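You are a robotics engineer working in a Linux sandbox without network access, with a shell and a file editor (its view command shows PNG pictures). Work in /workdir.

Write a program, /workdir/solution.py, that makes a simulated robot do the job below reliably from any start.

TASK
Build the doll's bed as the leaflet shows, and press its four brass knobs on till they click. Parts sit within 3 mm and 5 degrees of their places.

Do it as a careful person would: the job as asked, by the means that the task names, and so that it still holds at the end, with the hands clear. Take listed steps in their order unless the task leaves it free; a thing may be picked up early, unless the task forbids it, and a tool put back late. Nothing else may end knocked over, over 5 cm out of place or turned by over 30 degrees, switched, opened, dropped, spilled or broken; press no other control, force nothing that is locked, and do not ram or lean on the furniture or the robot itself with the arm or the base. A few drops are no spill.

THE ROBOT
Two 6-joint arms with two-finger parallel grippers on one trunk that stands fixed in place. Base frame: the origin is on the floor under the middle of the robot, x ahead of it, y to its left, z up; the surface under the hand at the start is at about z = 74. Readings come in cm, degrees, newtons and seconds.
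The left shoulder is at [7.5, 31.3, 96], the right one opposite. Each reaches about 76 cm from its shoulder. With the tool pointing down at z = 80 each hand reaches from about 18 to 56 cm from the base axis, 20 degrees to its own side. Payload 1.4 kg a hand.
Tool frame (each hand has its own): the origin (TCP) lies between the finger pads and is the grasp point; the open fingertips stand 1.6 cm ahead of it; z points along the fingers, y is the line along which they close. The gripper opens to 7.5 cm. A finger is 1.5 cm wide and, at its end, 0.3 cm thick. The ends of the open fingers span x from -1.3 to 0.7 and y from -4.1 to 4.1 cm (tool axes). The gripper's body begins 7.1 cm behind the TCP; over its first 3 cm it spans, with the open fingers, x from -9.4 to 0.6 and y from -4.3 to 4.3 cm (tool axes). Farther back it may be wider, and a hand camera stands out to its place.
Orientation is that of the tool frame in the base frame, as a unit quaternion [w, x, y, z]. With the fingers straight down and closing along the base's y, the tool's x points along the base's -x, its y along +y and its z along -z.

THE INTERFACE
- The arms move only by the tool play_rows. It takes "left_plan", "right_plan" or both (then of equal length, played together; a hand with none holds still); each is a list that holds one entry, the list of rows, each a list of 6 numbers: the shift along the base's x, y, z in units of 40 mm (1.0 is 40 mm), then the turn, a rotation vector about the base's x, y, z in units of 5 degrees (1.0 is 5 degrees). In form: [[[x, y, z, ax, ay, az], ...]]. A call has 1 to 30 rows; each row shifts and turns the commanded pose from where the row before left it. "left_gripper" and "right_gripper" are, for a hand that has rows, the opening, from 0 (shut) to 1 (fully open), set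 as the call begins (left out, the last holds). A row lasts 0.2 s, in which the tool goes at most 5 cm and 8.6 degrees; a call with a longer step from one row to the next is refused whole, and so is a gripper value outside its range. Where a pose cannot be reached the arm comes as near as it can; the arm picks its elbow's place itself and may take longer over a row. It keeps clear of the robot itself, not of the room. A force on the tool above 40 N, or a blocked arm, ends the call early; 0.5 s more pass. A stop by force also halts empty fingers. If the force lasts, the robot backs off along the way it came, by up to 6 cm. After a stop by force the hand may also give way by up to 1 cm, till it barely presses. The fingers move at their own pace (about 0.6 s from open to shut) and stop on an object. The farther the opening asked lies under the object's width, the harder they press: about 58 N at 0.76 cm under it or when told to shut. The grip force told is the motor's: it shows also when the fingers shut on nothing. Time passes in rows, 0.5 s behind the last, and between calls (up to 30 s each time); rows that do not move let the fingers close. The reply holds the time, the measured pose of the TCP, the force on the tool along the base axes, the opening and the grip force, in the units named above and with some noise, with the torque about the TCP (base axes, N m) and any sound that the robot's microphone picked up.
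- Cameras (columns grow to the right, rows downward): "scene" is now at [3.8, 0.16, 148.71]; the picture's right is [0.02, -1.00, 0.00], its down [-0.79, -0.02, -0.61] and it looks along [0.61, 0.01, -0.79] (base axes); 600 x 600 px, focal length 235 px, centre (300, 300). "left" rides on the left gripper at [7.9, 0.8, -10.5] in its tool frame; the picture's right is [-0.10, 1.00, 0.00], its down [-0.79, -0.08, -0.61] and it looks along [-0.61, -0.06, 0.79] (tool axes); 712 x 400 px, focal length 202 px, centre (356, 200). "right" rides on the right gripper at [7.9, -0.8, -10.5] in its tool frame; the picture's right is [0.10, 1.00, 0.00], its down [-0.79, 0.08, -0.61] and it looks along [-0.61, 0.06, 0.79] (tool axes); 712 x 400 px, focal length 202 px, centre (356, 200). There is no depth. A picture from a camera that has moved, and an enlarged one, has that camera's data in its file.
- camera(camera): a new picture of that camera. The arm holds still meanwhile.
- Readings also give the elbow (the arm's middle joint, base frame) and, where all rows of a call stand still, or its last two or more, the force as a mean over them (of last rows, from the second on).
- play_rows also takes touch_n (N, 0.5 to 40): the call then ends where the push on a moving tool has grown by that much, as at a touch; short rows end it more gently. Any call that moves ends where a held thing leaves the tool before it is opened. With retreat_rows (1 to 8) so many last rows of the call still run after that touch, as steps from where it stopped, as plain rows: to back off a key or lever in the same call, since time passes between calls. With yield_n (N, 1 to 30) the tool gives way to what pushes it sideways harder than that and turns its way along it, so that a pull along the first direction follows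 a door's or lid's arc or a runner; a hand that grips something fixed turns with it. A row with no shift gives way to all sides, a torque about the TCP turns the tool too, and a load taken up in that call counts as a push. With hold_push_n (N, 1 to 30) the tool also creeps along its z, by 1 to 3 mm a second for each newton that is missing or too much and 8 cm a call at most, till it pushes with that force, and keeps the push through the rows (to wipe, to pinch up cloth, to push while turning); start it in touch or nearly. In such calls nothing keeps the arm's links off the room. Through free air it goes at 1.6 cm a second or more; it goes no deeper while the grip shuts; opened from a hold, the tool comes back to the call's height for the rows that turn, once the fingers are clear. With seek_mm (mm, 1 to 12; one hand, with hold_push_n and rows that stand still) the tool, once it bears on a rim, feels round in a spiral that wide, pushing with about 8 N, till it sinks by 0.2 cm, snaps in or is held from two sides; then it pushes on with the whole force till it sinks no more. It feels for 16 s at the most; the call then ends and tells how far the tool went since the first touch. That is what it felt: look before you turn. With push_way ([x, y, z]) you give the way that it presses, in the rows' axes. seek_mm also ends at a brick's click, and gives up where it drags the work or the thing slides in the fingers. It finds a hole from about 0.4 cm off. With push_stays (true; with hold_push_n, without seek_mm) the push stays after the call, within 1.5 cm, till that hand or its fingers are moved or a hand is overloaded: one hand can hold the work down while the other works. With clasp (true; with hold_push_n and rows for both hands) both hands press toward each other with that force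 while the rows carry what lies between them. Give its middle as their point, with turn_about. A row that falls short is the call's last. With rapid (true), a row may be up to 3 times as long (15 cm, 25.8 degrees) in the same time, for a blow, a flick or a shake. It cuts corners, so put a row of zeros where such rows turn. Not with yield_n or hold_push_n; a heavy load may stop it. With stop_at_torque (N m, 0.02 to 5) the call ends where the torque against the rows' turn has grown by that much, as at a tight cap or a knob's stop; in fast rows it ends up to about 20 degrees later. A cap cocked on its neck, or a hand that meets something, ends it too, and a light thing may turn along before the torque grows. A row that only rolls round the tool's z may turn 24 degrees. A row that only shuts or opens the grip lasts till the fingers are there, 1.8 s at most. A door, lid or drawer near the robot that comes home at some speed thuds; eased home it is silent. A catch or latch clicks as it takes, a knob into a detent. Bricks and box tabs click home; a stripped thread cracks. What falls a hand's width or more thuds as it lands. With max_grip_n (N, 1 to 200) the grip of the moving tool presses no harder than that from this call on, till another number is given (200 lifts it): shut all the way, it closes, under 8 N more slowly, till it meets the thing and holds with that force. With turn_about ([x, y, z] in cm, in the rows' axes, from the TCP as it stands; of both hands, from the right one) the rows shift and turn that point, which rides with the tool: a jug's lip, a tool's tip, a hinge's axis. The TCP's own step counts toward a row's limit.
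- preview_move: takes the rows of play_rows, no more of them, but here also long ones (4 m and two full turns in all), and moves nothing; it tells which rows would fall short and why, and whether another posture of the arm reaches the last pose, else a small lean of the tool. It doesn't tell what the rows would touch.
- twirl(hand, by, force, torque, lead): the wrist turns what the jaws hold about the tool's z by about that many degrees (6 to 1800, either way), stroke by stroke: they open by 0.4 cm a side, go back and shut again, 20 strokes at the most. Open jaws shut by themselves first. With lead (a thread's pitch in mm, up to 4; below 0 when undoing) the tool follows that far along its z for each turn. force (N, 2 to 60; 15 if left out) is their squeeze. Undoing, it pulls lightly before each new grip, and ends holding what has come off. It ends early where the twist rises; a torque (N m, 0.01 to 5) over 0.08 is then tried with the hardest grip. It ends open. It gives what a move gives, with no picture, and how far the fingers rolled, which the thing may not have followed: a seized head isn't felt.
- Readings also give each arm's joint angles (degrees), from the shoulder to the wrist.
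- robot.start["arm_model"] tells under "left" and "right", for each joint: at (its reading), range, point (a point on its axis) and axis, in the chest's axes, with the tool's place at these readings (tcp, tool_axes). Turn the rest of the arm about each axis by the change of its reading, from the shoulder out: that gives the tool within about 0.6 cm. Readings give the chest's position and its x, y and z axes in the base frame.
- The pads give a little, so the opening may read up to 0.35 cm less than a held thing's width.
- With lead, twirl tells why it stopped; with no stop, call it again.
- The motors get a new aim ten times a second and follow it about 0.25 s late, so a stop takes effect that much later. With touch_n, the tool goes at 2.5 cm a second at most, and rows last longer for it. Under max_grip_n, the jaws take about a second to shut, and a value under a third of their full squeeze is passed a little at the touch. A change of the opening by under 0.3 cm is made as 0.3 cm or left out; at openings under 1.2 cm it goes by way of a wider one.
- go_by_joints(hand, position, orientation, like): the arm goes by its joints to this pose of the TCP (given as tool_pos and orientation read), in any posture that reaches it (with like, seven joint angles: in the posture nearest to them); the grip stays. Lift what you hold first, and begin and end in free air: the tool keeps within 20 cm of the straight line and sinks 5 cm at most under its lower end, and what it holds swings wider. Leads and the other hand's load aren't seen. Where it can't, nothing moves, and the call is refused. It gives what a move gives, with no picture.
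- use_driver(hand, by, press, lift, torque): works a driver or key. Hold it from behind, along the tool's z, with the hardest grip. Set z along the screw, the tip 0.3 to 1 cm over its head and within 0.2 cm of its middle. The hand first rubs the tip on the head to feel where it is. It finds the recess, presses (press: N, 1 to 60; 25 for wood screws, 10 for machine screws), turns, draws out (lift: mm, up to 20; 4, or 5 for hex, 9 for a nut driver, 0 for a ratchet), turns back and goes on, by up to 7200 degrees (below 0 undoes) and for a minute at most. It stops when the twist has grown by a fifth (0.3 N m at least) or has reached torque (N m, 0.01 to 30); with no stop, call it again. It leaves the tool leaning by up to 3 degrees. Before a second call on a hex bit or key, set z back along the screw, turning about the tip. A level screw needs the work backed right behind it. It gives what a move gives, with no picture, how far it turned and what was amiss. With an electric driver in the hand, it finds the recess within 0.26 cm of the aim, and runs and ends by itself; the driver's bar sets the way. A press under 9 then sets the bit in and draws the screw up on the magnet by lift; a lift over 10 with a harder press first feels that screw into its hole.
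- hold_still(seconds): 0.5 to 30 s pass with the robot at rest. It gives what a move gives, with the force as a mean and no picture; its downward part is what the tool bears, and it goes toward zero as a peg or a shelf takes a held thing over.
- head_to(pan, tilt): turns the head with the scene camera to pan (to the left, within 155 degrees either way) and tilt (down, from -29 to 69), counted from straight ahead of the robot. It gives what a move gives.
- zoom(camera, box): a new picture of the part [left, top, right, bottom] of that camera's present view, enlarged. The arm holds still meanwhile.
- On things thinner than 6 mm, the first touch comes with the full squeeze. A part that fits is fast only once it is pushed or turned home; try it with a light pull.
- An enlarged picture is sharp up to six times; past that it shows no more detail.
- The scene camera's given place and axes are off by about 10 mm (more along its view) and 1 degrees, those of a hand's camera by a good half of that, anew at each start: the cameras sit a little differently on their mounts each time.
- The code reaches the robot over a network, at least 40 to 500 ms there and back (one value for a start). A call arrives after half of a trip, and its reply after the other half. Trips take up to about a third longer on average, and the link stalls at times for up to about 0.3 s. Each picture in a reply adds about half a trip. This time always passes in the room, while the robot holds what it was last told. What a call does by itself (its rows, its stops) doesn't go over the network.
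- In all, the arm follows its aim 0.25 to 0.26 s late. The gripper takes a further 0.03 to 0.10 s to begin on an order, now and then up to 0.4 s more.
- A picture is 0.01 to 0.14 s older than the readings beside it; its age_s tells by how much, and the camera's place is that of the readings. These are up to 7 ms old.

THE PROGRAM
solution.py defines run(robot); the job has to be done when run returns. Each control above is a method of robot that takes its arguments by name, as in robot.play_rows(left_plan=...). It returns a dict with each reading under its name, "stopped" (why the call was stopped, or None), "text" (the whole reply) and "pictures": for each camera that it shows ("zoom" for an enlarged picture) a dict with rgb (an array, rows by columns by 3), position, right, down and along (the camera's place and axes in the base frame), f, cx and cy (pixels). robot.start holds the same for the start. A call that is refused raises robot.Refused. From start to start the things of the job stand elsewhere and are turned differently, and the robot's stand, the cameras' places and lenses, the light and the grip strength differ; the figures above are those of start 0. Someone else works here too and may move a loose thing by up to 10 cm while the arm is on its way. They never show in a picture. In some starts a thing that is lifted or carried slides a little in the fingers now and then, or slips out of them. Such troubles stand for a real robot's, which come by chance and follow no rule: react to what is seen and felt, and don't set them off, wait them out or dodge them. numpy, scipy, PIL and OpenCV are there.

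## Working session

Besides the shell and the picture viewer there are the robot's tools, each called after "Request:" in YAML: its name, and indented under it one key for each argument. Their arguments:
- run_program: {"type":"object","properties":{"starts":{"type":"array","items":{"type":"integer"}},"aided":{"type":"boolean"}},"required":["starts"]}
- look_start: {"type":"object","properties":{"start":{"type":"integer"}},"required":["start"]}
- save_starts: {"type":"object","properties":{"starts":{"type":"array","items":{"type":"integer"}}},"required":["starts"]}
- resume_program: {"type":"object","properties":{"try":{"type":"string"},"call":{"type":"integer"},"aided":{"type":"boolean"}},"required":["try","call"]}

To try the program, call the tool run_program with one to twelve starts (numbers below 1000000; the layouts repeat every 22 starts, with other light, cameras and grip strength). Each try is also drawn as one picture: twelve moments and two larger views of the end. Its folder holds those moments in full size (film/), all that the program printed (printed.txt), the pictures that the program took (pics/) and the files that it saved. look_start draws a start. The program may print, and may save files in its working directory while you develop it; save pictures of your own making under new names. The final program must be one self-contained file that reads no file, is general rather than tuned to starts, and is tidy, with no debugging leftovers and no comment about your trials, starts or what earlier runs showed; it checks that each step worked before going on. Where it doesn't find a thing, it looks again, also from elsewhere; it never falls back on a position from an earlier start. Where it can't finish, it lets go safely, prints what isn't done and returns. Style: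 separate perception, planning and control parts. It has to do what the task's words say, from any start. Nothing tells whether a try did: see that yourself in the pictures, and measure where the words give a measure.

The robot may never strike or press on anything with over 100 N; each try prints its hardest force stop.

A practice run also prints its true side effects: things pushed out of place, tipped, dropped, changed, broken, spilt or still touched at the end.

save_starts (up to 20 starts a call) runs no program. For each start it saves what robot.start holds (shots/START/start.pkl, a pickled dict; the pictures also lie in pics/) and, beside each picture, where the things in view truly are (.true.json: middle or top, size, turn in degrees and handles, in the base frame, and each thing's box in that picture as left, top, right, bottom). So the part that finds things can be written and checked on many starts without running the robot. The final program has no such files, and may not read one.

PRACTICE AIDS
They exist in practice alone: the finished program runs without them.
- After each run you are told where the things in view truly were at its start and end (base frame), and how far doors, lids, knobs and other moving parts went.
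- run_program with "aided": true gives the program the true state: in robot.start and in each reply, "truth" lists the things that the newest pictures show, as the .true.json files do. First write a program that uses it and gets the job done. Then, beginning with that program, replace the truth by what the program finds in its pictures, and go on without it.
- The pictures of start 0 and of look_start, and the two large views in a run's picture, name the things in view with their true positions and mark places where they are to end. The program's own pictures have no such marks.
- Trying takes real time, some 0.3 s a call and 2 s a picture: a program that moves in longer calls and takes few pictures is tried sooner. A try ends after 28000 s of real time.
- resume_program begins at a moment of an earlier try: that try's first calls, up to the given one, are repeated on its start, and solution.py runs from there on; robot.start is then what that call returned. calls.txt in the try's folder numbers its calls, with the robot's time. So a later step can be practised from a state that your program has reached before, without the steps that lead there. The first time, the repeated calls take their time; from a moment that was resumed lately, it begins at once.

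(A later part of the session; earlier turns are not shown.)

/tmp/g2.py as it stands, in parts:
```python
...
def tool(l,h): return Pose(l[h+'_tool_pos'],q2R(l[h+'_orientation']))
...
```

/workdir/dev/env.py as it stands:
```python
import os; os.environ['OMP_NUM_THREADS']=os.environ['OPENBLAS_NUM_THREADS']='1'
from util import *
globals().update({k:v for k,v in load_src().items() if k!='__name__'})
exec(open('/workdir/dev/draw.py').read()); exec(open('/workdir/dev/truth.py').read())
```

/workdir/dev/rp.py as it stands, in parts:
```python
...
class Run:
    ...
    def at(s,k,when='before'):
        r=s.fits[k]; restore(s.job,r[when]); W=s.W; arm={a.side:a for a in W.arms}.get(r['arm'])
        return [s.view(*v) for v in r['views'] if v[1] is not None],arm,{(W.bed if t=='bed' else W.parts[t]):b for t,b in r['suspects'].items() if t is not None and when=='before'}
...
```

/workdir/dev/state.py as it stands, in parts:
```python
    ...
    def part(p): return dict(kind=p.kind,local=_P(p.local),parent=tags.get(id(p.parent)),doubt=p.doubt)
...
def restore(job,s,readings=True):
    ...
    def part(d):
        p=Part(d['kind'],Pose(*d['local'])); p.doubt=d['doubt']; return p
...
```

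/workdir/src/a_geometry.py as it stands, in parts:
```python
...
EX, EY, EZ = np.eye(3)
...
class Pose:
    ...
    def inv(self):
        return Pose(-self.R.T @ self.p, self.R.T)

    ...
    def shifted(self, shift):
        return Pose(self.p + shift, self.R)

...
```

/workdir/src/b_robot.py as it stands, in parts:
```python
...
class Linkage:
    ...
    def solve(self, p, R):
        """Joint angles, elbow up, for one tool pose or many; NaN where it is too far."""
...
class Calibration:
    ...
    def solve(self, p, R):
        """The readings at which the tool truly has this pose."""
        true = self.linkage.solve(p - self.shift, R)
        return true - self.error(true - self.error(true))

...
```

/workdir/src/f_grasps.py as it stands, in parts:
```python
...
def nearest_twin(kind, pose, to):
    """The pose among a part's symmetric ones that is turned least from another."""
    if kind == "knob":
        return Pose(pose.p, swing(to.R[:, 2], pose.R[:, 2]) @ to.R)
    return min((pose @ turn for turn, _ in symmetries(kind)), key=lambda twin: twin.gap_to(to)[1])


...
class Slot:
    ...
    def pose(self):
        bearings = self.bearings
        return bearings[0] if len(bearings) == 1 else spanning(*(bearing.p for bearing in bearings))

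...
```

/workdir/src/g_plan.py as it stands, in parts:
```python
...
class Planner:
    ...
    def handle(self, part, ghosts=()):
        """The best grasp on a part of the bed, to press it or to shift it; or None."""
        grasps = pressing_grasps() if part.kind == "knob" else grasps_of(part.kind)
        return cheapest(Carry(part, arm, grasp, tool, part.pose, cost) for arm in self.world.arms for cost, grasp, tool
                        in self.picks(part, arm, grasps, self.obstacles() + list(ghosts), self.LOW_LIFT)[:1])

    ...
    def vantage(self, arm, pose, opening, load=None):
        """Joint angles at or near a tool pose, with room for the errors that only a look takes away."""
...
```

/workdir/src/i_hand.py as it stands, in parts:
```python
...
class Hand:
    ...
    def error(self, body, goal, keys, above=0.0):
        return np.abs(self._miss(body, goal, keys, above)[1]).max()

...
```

```bash
cd /workdir && c(){ awk -v a=$2 -v b=$3 '$1>=a && $1<=b' runs/019_start$1/log.txt | sed 's/  */ /g' | cut -c1-${4:-190}; echo; }; c 24 1236 1256; c 24 900 911; c 4 1590 1602 150; cat > /tmp/k.py <<'EOF'
import sys; sys.path.insert(0,'/workdir/dev')
from rp import *
np.set_printoptions(precision=1,suppress=True,linewidth=200)
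r=Run('019_start19'); restore(r.job,[x for x in r.R if x['t']=='step' and x['n']==1191][-1]['state']); P=r.job.planner
sl=P.slots[12]; c=P.handle(sl.part); a=c.arm; ex=sl.part.pose
for h in (0,2.2,2.8): print(h,a.calibration.solve(c.pick.p+EZ*h,c.pick.R))
print('vant',P.vantage(a,c.pick.shifted(EZ*2.8),4.6))
r.at(196,'after'); P=r.job.planner; sl=P.slots[12]; pick=nearest_twin('knob',sl.part.pose,ex)@ex.inv@c.pick
for h in (0,2.2,2.8): print(h,a.calibration.solve(pick.p+EZ*h,pick.R))
print(a.q,a.calibration.solve(a.tool.pose.p,a.tool.pose.R),a.calibration.error(a.q), ex.tilt, sl.part.pose.tilt)
EOF
python /tmp/k.py
```

```text
1238 1625.0 FIT#184 v3 q0.87 | bed 0.07,0.2 | short end 0.08,0.3 q0.85/629 (44.51,-21.72,74.90 y-1.8 t0.0) | tool 0.12,0.2 | T(45.21,5.29,74.90 y-1.4 t0.0) 0.6s
1238 1625.0 CONFIRM True short end (44.51,-21.72,74.90 y-1.8 t0.0) slot (44.55,-21.70,74.90 y-1.4 t0.0) T[45.3, -21.7, 81.5] y89.0 t0 d[ 0.79 0.02 -0.03]
1238 1625.0 ---- fill near rail
1238 1625.0 MOVE rail (47.67,15.77,74.90 y-3.7 t0.0) -> near rail (39.06,-8.06,79.33 y-91.5 t0.0) left cost 3.0 rough False lean 30
1239 1631.0 mv r 12 d [-17.45 -51.38 -14.87 15.62 2.49 -16.31] e [ 0.92 -0.1 -0.24 -0.05 1.29 0.59]
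1240 1632.0 anchor r [-0.05 -0.14 -0.04 -0. -0.06 0.03]
1241 1637.9 mv l 19 d [-21.73 79.36 -2.36 -49.08 -3.9 -12.06] e [-0.08 -0.66 0.09 -0.5 -0.26 -0.2 ]
1242 1637.9 FIT#185 v1 q0.86 | tool 0.09,0.2 0.1s
1243 1637.9 inspect True rail (47.82,15.88,74.83 y-3.4 t0.4) moved 0.20,0 T[48.4, 15.8, 76.4] y-3.0 t0 d[ 0.59 -0.08 0.07]
1243 1637.9 room 4.00 1.40
1244 1642.0 mv l 7 d [ 0.17 6.16 2.82 -8.01 -0.16 0.25] e [-0.02 -0.07 -0.71 0.71 -0.23 -0.16]
1244 1642.0 steer [1.6 0. 1.1 0.5 0.1 0. 1.7 0. 1. ]
1245 1643.4 mv l 1 d [ 0. 0.39 0. 0. 0. -0.22] e [-0.1 -0.29 -0.01 -0. -0.03 0.02]
1246 1644.9 mv l 1 d [0. 0.3 0. 0. 0. 0.68] e [-0.01 -0.14 -0.01 -0.03 0.02 -0.09]
1246 1644.9 steered 2 [0.8 0.3 0.3 0.3 0.2 0. 0.7 0.3 0.2]
1247 1646.4 grip 0.00 -> 1.17
1248 1648.7 mv l 5 d [ 0. -5.21 -3.05 8.24 -0.03 0.01] e [ 0.02 0.73 -0.57 -0.24 0.02 -0.05]
1249 1648.7 FIT#186 v1 q0.87 | rail 0.38,3.9 q0.87/136 (48.02,15.72,79.13 y-4.1 t4.2) | tool 0.07,0.1 0.2s
1249 1648.7 GRIP rail 0.38
1250 1656.5 mv l 28 d [-29.65 14.31 -44.48 39.29 24.89 52.71] e [ 0.07 -0.75 0.86 0.09 0.19 0.24]
1250 1656.5 lookout [-16.18 -3.2 112.41 68.5 -48.83 -89.13]
1251 1661.8 mv r 16 d [-11.95 31.98 27.82 -6.47 -50.05 -89.72] e [-0.12 -0.07 -0.06 -0.42 -0.02 -0.18]
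1252 1661.8 FIT#187 v1 q0.84 | tool 0.05,0.2 0.1s
1256 1661.8 FIT#188 v4 q0.85 | bed 0.04,0.1 | rail 0.23,1.3 q0.87/547 (40.61,-4.73,86.52 y-91.1 t0.9) | tool 0.35,0.5 | tool 0.06,0.2 | T(45.15,5.27,74.90 y-1.5 t0.0) S[ 0.04 -0.01] -0.2 0.9
1256 1661.8 study off [-3.51 1.57 4.17 -3.48 1.45 3.09] [-3.54 1.57 5.07 -3.51 1.45 3.98] [-3.46 1.57 5.76 -3.44 1.45 4.67] [-3.45 1.57 6.66 -3.43 1.45 5.57] T[41.4, -4.8, 88.1] y-91.0 t1 d[
1256 1661.8 SETBACK a pose is out of reach

 901 1201.4 FIT#131 v4 q0.86 | bed 0.13,0.4 | rail 0.04,0.1 q0.88/511 (39.80,-8.51,83.15 y-91.3 t0.2) | tool 0.28,0.2 | tool 0.02,0.0 | T(45.16,5.31,74.90 y-2.9 t0.0) S[ 0.88 -0.18] 0.9 0.9s
 901 1201.4 study off [ 0.3 0.62 0.82 0.31 0.76 -0.07] [0.27 0.62 1.72 0.28 0.76 0.83] [0.34 0.62 2.4 0.36 0.76 1.52] [0.65 0.62 3.31 0.66 0.76 2.43] T[40.6, -8.6, 84.7] y-91.0 t0 d[ 0.79 -0
 905 1201.4 FIT#132 v4 q0.86 | bed 0.03,0.0 | rail 0.01,0.0 q0.89/529 (39.79,-8.50,83.12 y-91.3 t0.3) | tool 0.04,0.1 | tool 0.00,0.0 | T(45.18,5.33,74.90 y-3.0 t0.0) S[ 0.93 -0.21] 1.1 0.7s
 906 1209.1 mv l 2 d [-0.33 -7.28 11.17 -3.91 -0.08 0.63] e [-0.03 1.95 -1.69 1.42 -0.29 -0.08]
 907 1210.3 anchor l [-0.01 0.06 -0.02 0. 0. -0. ]
 911 1210.3 FIT#133 v4 q0.86 | bed 0.09,0.3 | rail 0.04,0.1 q0.88/465 (38.99,-7.59,83.34 y-92.0 t1.7) | tool 0.28,0.1 | tool 0.02,0.1 | T(45.20,5.39,74.90 y-3.3 t0.0) S[ 1.02 -0.05] 0.0 0.9s
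 911 1210.3 study off [-0.27 -0.33 0.65 -0.27 0.05 0.46] [-0.3 -0.33 1.54 -0.3 0.05 1.36] [-0.23 -0.33 2.23 -0.22 0.05 2.04] [-0.13 -0.33 3.13 -0.13 0.05 2.94] T[39.8, -7.7, 84.9] y-92.0 t2 
 911 1210.3 SETBACK a pose is out of reach

1591 1518.6 FIT#237 v4 q0.80 | bed 0.06,0.0 | rail 0.03,0.2 q0.80/515 (37.03,-11.77,81.52 y-86.9 t2.3) | tool 0.09,0.1 | tool 0.00,0.0 | T(41.95,2.49,
1591 1518.6 study off [ 0.1 0.03 -0.95 0.11 0.12 -1.56] [ 0.07 0.03 -0.05 0.08 0.12 -0.66] [0.26 0.03 0.64 0.27 0.12 0.03] [0.65 0.03 1.55 0.66 0.12 0
1591 1518.6 ENTER False
1592 1521.6 mv l 3 d [ -0.02 3.32 -13.47 10.16 -0.09 0.03] e [ 0.04 0.84 -2.13 0.86 -0.48 -0.05]
1596 1521.6 FIT#238 v4 q0.62 | bed 0.11,0.5 | rail 0.14,0.5 q0.64/581 (37.13,-11.99,84.71 y-87.0 t2.4) | tool 0.19,0.4 | tool 0.02,0.0 | T(41.94,2.47,
1597 1524.3 mv l 1 d [ 0.46 -0.84 1.92 0.32 2.44 0.66] e [ 0.07 1.24 -3.4 2.5 -0.45 -0.27]
1598 1525.1 anchor l [ 0.03 -0.6 0.92 -0.87 -0. 0.02]
1602 1525.1 FIT#239 v4 q0.78 | bed 0.36,0.3 | rail 0.07,0.5 q0.79/539 (36.65,-11.30,84.81 y-87.3 t0.2) | tool 0.31,0.5 | tool 0.14,0.3 | T(42.03,2.01,
1602 1525.1 study off [-0.77 -0.51 2.43 -0.75 -0.21 1.58] [-0.8 -0.51 3.33 -0.78 -0.21 2.48] [-0.61 -0.51 4.01 -0.6 -0.21 3.17] [-0.44 -0.51 4.92 -0.4
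1602 1525.1 SETBACK a pose is out of reach

0 [19.2 52.6 48.4 61.2  5.2 16.9]
2.2 [19.2 53.5 41.7 67.   5.1 16.9]
2.8 [19.2 53.9 39.5 68.7  5.1 16.9]
vant [19.2 56.9 29.4 76.   5.1 16.9]
0 [18.8 62.  30.1 74.6  4.1 17.3]
2.2 [nan nan nan nan nan nan]
2.8 [nan nan nan nan nan nan]
[19.1 56.8 28.6 78.3  5.  16.9] [19.1 56.8 28.6 78.3  5.  16.9] [ 0.2 -0.4  0.3 -2.3  1.9 -0.8] 1.2576557649668372 3.621617599815995
```

```bash
cd /workdir; ls; wc -l src/*.py; cat dev/cfg.json; cat src/i_hand.py
```

```text
bak
dev
pics
runs
shots
solution.py
src
start0
   264 src/a_geometry.py
   115 src/b_models.py
   213 src/b_robot.py
   302 src/c_fit.py
   289 src/d_find.py
   304 src/e_world.py
   240 src/f_grasps.py
   403 src/g_plan.py
   162 src/h_drive.py
   381 src/i_hand.py
   229 src/j_job.py
  2902 total
{"setbacks":5,"limit":2300}


# ======================================================================================
# Control: what a hand does with a part
# ======================================================================================

JOINT_SETS = np.array(list(itertools.product((False, True), repeat=6))[1:])


def best_nudge(rows, miss):
    """The step of the fewest and steadiest joints that takes away a miss (in tolerances)."""
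    def trial(used):
        own, step = rows[:, used], np.zeros(6)
        step[used] = np.linalg.solve(own.T @ own + 0.15 * np.eye(used.sum()), own.T @ miss)
        left = miss - rows @ step
        scatter = np.sum((own * Drive.SCATTER[used]) ** 2)
        return left @ left + scatter + 0.15 * step @ step + 100 * max(0, np.abs(left).max() - 0.7), step

    return min(map(trial, JOINT_SETS), key=first)[1]


class Hand:
    GATE, BITES, DROP = 0.4, (0.45, 0.62), 0.3
    IN_GRIP = freedom((0.35, 0.06, 0.35), (0.8, 4, 0.8))
    BALL_IN_GRIP = freedom((0.25, 0.06, 0.25), 6)
    PRESS_STEPS = (12, 18, 24, 30, 35, 40, 46, 52)

    def __init__(self, world, planner, arm):
        self.world, self.planner, self.arm, self.drive = world, planner, arm, arm.drive
        self.load, self.grasp, self.origin = None, None, None

    # ---- moving -----------------------------------------------------------------------

    def _checked(self, stopped):
        """Takes in what a move did, and notices a lost part or a stop."""
        self.world.update()
        if self.load is not None and self.arm.opening < self.grasp.width - 0.45:
            part, self.load = self.load, None
            if part.slot is None:
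                self.world.forget(part)
            else:
                part.set_loose(level_with_slot(part))
            raise Setback(f"the {part.kind} left the fingers")
        if stopped:
            raise Setback(f"the arm stopped: {stopped}")

    def _joints_for(self, pose):
        q = self.arm.calibration.solve(pose.p, pose.R)
        if self.arm.linkage.room(q) < 0.5:
            raise Setback("a pose is out of reach")
        return q

    def travel(self, goal, opening=None):
        """Goes round everything to these joint angles."""
        widest = max(opening or 0, self.arm.opening)
        route = self.arm.linkage.room(goal) > 0.5 and self.planner.route(self.arm, goal, widest, self.load)
        if not route:
            raise Setback("no way is clear")
        self._checked(self.drive.travel(route, opening))

    def go_near(self, pose, opening=None):
        self.travel(self.planner.vantage(self.arm, pose, opening or self.arm.opening, self.load), opening)

    def glide(self, *poses, speed=1.1, opening=None):
        """Takes the tool along straight lines through these poses, by `speed` cm a row."""
        path = []
        for a, b in zip((self.arm.tool.pose, *poses), poses):
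            shift, turn = a.gap_to(b)
            path += [self._joints_for(a.toward(b, share)) for share in eased(max(shift, turn / 4) / speed)]
        self._checked(self.drive.follow(path, opening))

    def rise(self, height):
        """Goes straight up, as far as the arm reaches."""
        tool = self.arm.tool.pose
        within = [pose for pose in (tool.shifted(EZ * height * share) for share in (1, 0.8, 0.6, 0.4))
                  if self.arm.linkage.room(self.arm.calibration.solve(pose.p, pose.R)) > 0.5]
        if within:
            self.glide(within[0])

    def rest(self):
        if np.abs(self.arm.q - rest_joints(self.arm)).max() > 5:
            self.travel(rest_joints(self.arm))

    def face(self, slot):
        """Turns the hand's camera on a joint from the side; returns whether it could."""
        q = self.planner.lookout(self.arm, slot)
        route = q is not None and self.planner.route(self.arm, q, FULL_OPENING)
        if route:
            self._checked(self.drive.travel(route, FULL_OPENING))
        return bool(route)

    def _motion(self, points):
        """How points that ride on the tool move for a degree of each joint."""
        J = self.arm.linkage.jacobian(self.arm.q + self.arm.calibration.error(self.arm.q))
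        return J[:3].T + cross(J[3:].T[None], (points - self.arm.tool.pose.p)[:, None])

    def _miss(self, body, goal, keys, above=0.0):
        """How the joints move key points, and how far those are off, in tolerances.

        A body that is to wait `above` its goal has to be where the shoulder alone would take it there.
        """
        points = body.pose(keys[:, :3])
        motion, miss = self._motion(points), goal(keys[:, :3]) - points
        if above:
            slant = motion[:, 1] / motion[:, 1, 2:] - EZ
            miss = miss - slant * miss[:, 2:] + EZ * above
            motion = motion - slant[:, None] * motion[..., 2:]
        rows = np.swapaxes(motion @ goal.R / keys[:, None, 3:], 1, 2).reshape(-1, 6)
        return rows, (miss @ goal.R / keys[:, 3:]).ravel()

    def error(self, body, goal, keys, above=0.0):
        return np.abs(self._miss(body, goal, keys, above)[1]).max()

    def steer(self, body, goal, keys, above=0.0, slack=1.0, tries=8):
        """Nudges the joints till a body is at its goal; returns how many nudges that took."""
        errors = []
        for count in range(tries):
            rows, miss = self._miss(body, goal, keys, above)
            errors.append(np.abs(miss).max() / slack)
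            caught = count > 2 and min(errors[-3:]) > max(2.5, 0.8 * errors[-4])
            if caught or errors[-1] <= 1 + 0.04 * count:
                return count
            self._checked(self.drive.follow([self.arm.q + best_nudge(rows / slack, miss / slack)]))
        return tries

    def _drag(self, shift):
        """Shifts the tool against friction: its aim runs on till it has followed."""
        q, start, way, lead = self.arm.q, self.arm.tool.pose, unit(shift), 0.0
        step = self._joints_for(start.shifted(way)) - q
        ready = np.select([step > 0.4, step < -0.4], list(q + self.drive.leads(q)), self.drive.idle(q))
        for _ in range(14):
            left = (start.p + shift - self.arm.tool.pose.p) @ way
            if left < 0.05:
                break
            lead += min(left, 0.2)
            self._checked(self.drive.play([ready + lead * step] * 2))
        self._checked(self.drive.play([self.drive.idle(self.arm.q)]))

    def _dip(self, body, level):
        """Takes a body's origin to a level by the shoulder alone, the steadiest way up or down."""
        sign = np.sign(level - body.pose.p[2])
        for count in range(4):
            way = level - body.pose.p[2]
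            if way * sign < 0.12:
                break
            step = (way + sign * 0.2 * count) / self._motion(body.pose.p[None])[0, 1, 2]
            path = [self.arm.q + (0, step * share, 0, 0, 0, 0) for share in (0.5, 1)]
            self._checked(self.drive.follow(path, adapt=False))

    def _roomiest(self, poses, width, obstacles):
        """The opening that leaves the fingers most room about a part of this width, and that room."""
        q = np.array([self.arm.calibration.solve(pose.p, pose.R) for pose in poses])
        openings = width + np.array([0.9, 1.2, 1.6, 2.1, 2.8])
        heights = np.array([self.planner.clearance(self.arm, q[0], opening, []) for opening in openings])
        openings = openings[~(heights < min(0.4, heights[0] - 0.03))]
        gaps = [min(np.nan_to_num(self.planner.clearance(self.arm, q, opening, obstacles, floor=False)).min(),
                    (opening - width) / 2) for opening in openings]
        return openings[np.argmax(gaps)], max(gaps)

    # ---- taking -----------------------------------------------------------------------

    def _approach(self, part, pick, span, lift):
        """Comes down till the open fingers stand about a part; where room is short, by stages."""
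        poses = [pick.shifted(EZ * lift * share) for share in (0, 0.3, 0.6)]
        board = [self.world.board] * bool(part.corners()[:, 2].min() < self.world.BOARD_LEVEL - 0.5)
        opening, room = self._roomiest(poses, span, self.planner.obstacles(part) + board)
        if room < 0.05:
            raise Setback(f"the fingers have no room about the {part.kind}")
        stages = [min(lift, 3.2), 1.4] if room < 0.7 else []
        self.glide(pick.shifted(EZ * (lift - 0.6)), pick.shifted(EZ * (stages + [0])[0]), opening=opening)
        for height, below in zip(stages, stages[1:] + [0]):
            self.steer(self.arm.tool, pick.shifted(EZ * height), FINGER_KEYS, slack=1.2, tries=3)
            self.glide(pick.shifted(EZ * below), speed=0.6)
        self.steer(self.arm.tool, pick, FINGER_KEYS, tries=6)
        if self.error(self.arm.tool, pick, FINGER_KEYS) > 2.5:
            self.rise(lift)
            raise Setback(f"something keeps the fingers from the {part.kind}")
        if board and self.arm.tool.pose.p[2] > pick.p[2] + 0.15:
            self._dip(self.arm.tool, self.arm.tool.pose.p[2] + 0.2)

    def _close_on(self, part, grasp, pick):
        self._checked(self.drive.grip(0))
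        if not (1 if grasp.rough else grasp.width - 0.4) < self.arm.opening < grasp.width + 0.35:
            self._checked(self.drive.grip(grasp.span + 1.2))
            self.rise(self.planner.LIFT)
            raise Setback(f"the fingers didn't get the {part.kind}")
        off = self.arm.tool.pose.twist_to(pick).reshape(2, 3) @ self.arm.tool.pose.R
        part.parent, part.local = self.arm.tool, Pose(off[0] * (1, 0, 1), rot_vec(off[1] * EY)) @ grasp.local.inv
        part.doubt = self.BALL_IN_GRIP if part.kind == "knob" else self.IN_GRIP
        self.load, self.origin = part, part.pose if grasp.rough else pick @ grasp.local.inv
        self.grasp = Grasp(grasp.local, min(grasp.width, self.arm.opening + 0.05), 0)

    def take(self, carry):
        """Picks a part up; returns False if a close look finds it lying otherwise than planned for."""
        part, grasp, lift = carry.part, carry.grasp, self.planner.LIFT
        expected = part.pose
        self.go_near(carry.pick.shifted(EZ * lift), grasp.span + 2)
        if not self.world.inspect(part, self.arm):
            raise Setback(f"the {part.kind} isn't where it was")
        found = nearest_twin(part.kind, part.pose, expected)
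        shift, turn = expected.gap_to(found)
        if shift > 2 or turn > 15:
            return False
        pick = found @ expected.inv @ carry.pick
        self._approach(part, pick, grasp.span, lift)
        self._close_on(part, grasp, pick)
        self.rise(lift)
        if part.kind in ("slat", "rail") and self.world.check_grip(part, self.arm) > 1.8:
            raise Setback(f"the {part.kind} is held too far from where it should be")
        return True

    def _reach_for(self, carry):
        """Brings the open fingers about a part of the bed; returns the tool's pose for it."""
        part, expected, lift = carry.part, carry.part.pose, self.planner.LOW_LIFT
        self.go_near(carry.pick.shifted(EZ * lift), carry.grasp.width + 2.4)
        if self.world.study(self.arm, part.corners()).quality(part) < self.world.POOR:
            if part.kind == "knob":
                self.world.forget(part)
            raise Setback(f"the {part.kind} isn't where it was put")
        pick = nearest_twin(part.kind, part.pose, expected) @ expected.inv @ carry.pick
        self._approach(part, pick, carry.grasp.width, lift)
        self.steer(self.arm.tool, pick, FINGER_KEYS, slack=0.6, tries=4)
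        return pick

    # ---- putting ----------------------------------------------------------------------

    def _tool_for(self, pose, height=0.0):
        return nearest_twin(self.load.kind, pose, self.load.pose).shifted(EZ * height) @ self.load.local.inv

    def bring(self, pose, height):
        """Carries the held part to some height over a pose."""
        tool = pose.shifted(EZ * height) @ self.load.local.inv
        shift, turn = self.arm.tool.pose.gap_to(tool)
        if norm((tool.p - self.arm.tool.pose.p)[:2]) < 1.5 and turn < 10:
            self.glide(tool)
        else:
            self.go_near(tool)

    def let_go(self, settled, height):
        """Opens the fingers and draws them up; the part is expected to come to rest at a pose."""
        part, tool = self.load, self.arm.tool.pose
        poses = [tool.shifted(EZ * height * share) for share in (0, 0.3, 0.6)]
        opening, _ = self._roomiest(poses, self.grasp.width, self.planner.obstacles(part))
        self.load = None
        part.set_loose(settled, 2.5)
        self._checked(self.drive.grip(opening))
        if abs(tool.R[2, 1]) > 0.4:  # the lower finger would take the part up again
            self.glide(tool.shifted(-1.6 * tool.R[:, 2]))
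        self.rise(height)

    def set_down(self, carry):
        part, lift = self.load, self.planner.LIFT
        self.bring(carry.release, lift)
        self.world.look(self.arm, {part: part.doubt})
        goal = self._tool_for(carry.release)
        self.glide(goal.shifted(EZ * (lift - 1)), goal)
        self.steer(self.arm.tool, goal, FINGER_KEYS * (1, 1, 1, 2, 3, 1), tries=3)
        self.let_go(carry.settled, lift)

    def _study(self, slot):
        """Looks closely at the held part and its joint."""
        part = self.load
        focus = np.vstack([joint_points(part.kind, pose) for pose in (slot.gates[0], part.pose)])
        for leeway in (1, 3):
            fit = self.world.study(self.arm, focus, {part: part.doubt * leeway})
            if min(fit.quality(body) for body in [part] + [s.part for s in slot.supports]) > self.world.POOR:
                return
        raise Setback(f"the {part.kind} or its joint isn't where it should show")

    def _gate(self, slot, k):
        return nearest_twin(slot.kind, slot.gates[k], self.load.pose)

    def _line_up(self, slot, k):
        """Brings the held part to wait just over a gate; returns whether a look finds it about there."""
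        part, keys, errors = self.load, slot.keys(k), [np.inf]
        lift, above = (EZ * self.DROP, 0) if part.family == "end" else (0, self.GATE)
        for _ in range(4):
            if self.steer(part, self._gate(slot, k).shifted(lift), keys, above):
                self._study(slot)
            errors.append(self.error(part, self._gate(slot, k).shifted(lift), keys, above))
            if errors[-1] < 1.4 or min(errors[-2:]) > 3.5:
                break
        return errors[-1] < 3.5

    def _enter(self, slot, k):
        """Lowers the held part a little way through a gate; returns whether it went in."""
        part = self.load
        for bite in self.BITES:
            self._dip(part, slot.gates[k].p[2] - bite)
            self._study(slot)
            gate = self._gate(slot, k)
            off = (joint_points(part.kind, part.pose) - joint_points(part.kind, gate)) @ gate.R
            if off[:, 2].max() < -0.22 and np.abs(off[:, :2]).max() < 0.45:
                return True
            if off[:, 2].max() > -0.08:
                break
        slot.note_miss(k, part.pose)
        self._dip(part, gate.p[2] + self.GATE)
        self._study(slot)
        return False

    def _insert(self, slot):
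        """Takes the held part from over its slot through all its gates; returns whether it went."""
        part = self.load
        clear = max(slot.pose.p[2] + slot.top - slot.gates[0].p[2], 0) + 0.9
        self.drive.refresh()
        self._study(slot)
        self.glide(self._tool_for(slot.gates[0], clear + 1.0), self._tool_for(slot.gates[0], clear + 0.1))
        self._study(slot)
        self.steer(part, self._gate(slot, 0), slot.keys(0), clear, slack=2.2, tries=4)
        for k in range(len(slot.gates)):
            for _ in range(4 + k):
                if not self._line_up(slot, k):
                    return False
                if part.family == "end" or self._enter(slot, k):
                    break
            else:
                return False
        return True

    def _back_out(self, slot):
        """Lifts the held part clear of its joint; if the bed comes along, puts both back."""
        part, low = self.load, self.arm.tool.pose
        self.rise(max(slot.pose.p[2] + slot.hover - part.pose.p[2], 0.5))
        fit = self.world.study(self.arm, joint_points(part.kind, slot.gates[0]), {part: part.doubt * 2})
        if any(fit.quality(support.part) < self.world.POOR for support in slot.supports):
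            self.glide(low)
            self.let_go(part.pose, self.planner.LIFT)
            raise Setback(f"the {part.kind} stuck in its joint")

    def seat(self, slot):
        """Puts the held part in its slot and lets go, or else lifts it clear; returns which."""
        part, inside = self.load, False
        try:
            inside = self._insert(slot)
        finally:
            if self.load is not None and not inside:
                self._back_out(slot)
        if inside:
            height = part.pose.p[2] - slot.pose.p[2]
            if height > 1:
                for level in np.linspace(height, 0.6, int(height / 3) + 2)[1:]:
                    self.glide(self._tool_for(slot.pose, level), speed=0.6)
            self.let_go(nearest_twin(part.kind, slot.pose, part.pose), self.planner.LIFT - 1.5 * (part.kind == "knob"))
        return inside

    # ---- working on the bed -----------------------------------------------------------

    def square(self, carry, slot):
        """Shifts the end in a slot sideways into line: lifts it there, or drags it by its panel."""
        part, end, before = carry.part, slot.part, carry.part.pose
        self._close_on(part, carry.grasp, self._reach_for(carry))
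        part.place(nearest_twin(part.kind, part.pose, before), self.arm.tool)
        try:
            for _ in range(5):
                self._study(part.slot)
                if abs(skew(slot)) < 0.06:
                    break
                if part is end:
                    self.steer(end, slot.pose.shifted(EZ * self.DROP), JOINT_KEYS[end.kind], tries=4)
                else:
                    play = end.pose.inv(part.pose.p)[0]
                    self._drag(-skew(slot) * slot.pose.R[:, 0])
                    end.local = end.local @ Pose(EX * (end.pose.inv(part.pose.p)[0] - play))
        finally:
            if self.load is not None:
                self.let_go(level_with_slot(part), self.planner.LIFT)

    def press(self, carry):
        """Takes a knob that stands on its peg from above and bears down on it till it clicks."""
        self._reach_for(carry)
        self._checked(self.drive.grip(0))
        if abs(self.arm.opening - carry.grasp.width) < 0.4:
            q, clicks = self.arm.q, self.world.link.clicks
            for newtons in self.PRESS_STEPS:
                stopped = self.drive.play([self.drive.idle(q) + self.drive.bearing_down(q, newtons)] * 2)
                if stopped or self.world.link.clicks > clicks:
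                    break
            self.drive.play(np.linspace(self.drive.aim, self.drive.idle(q), 4)[1:])
        self._checked(self.drive.grip(carry.grasp.width + 2))
        self.rise(self.planner.LOW_LIFT + 1)
```

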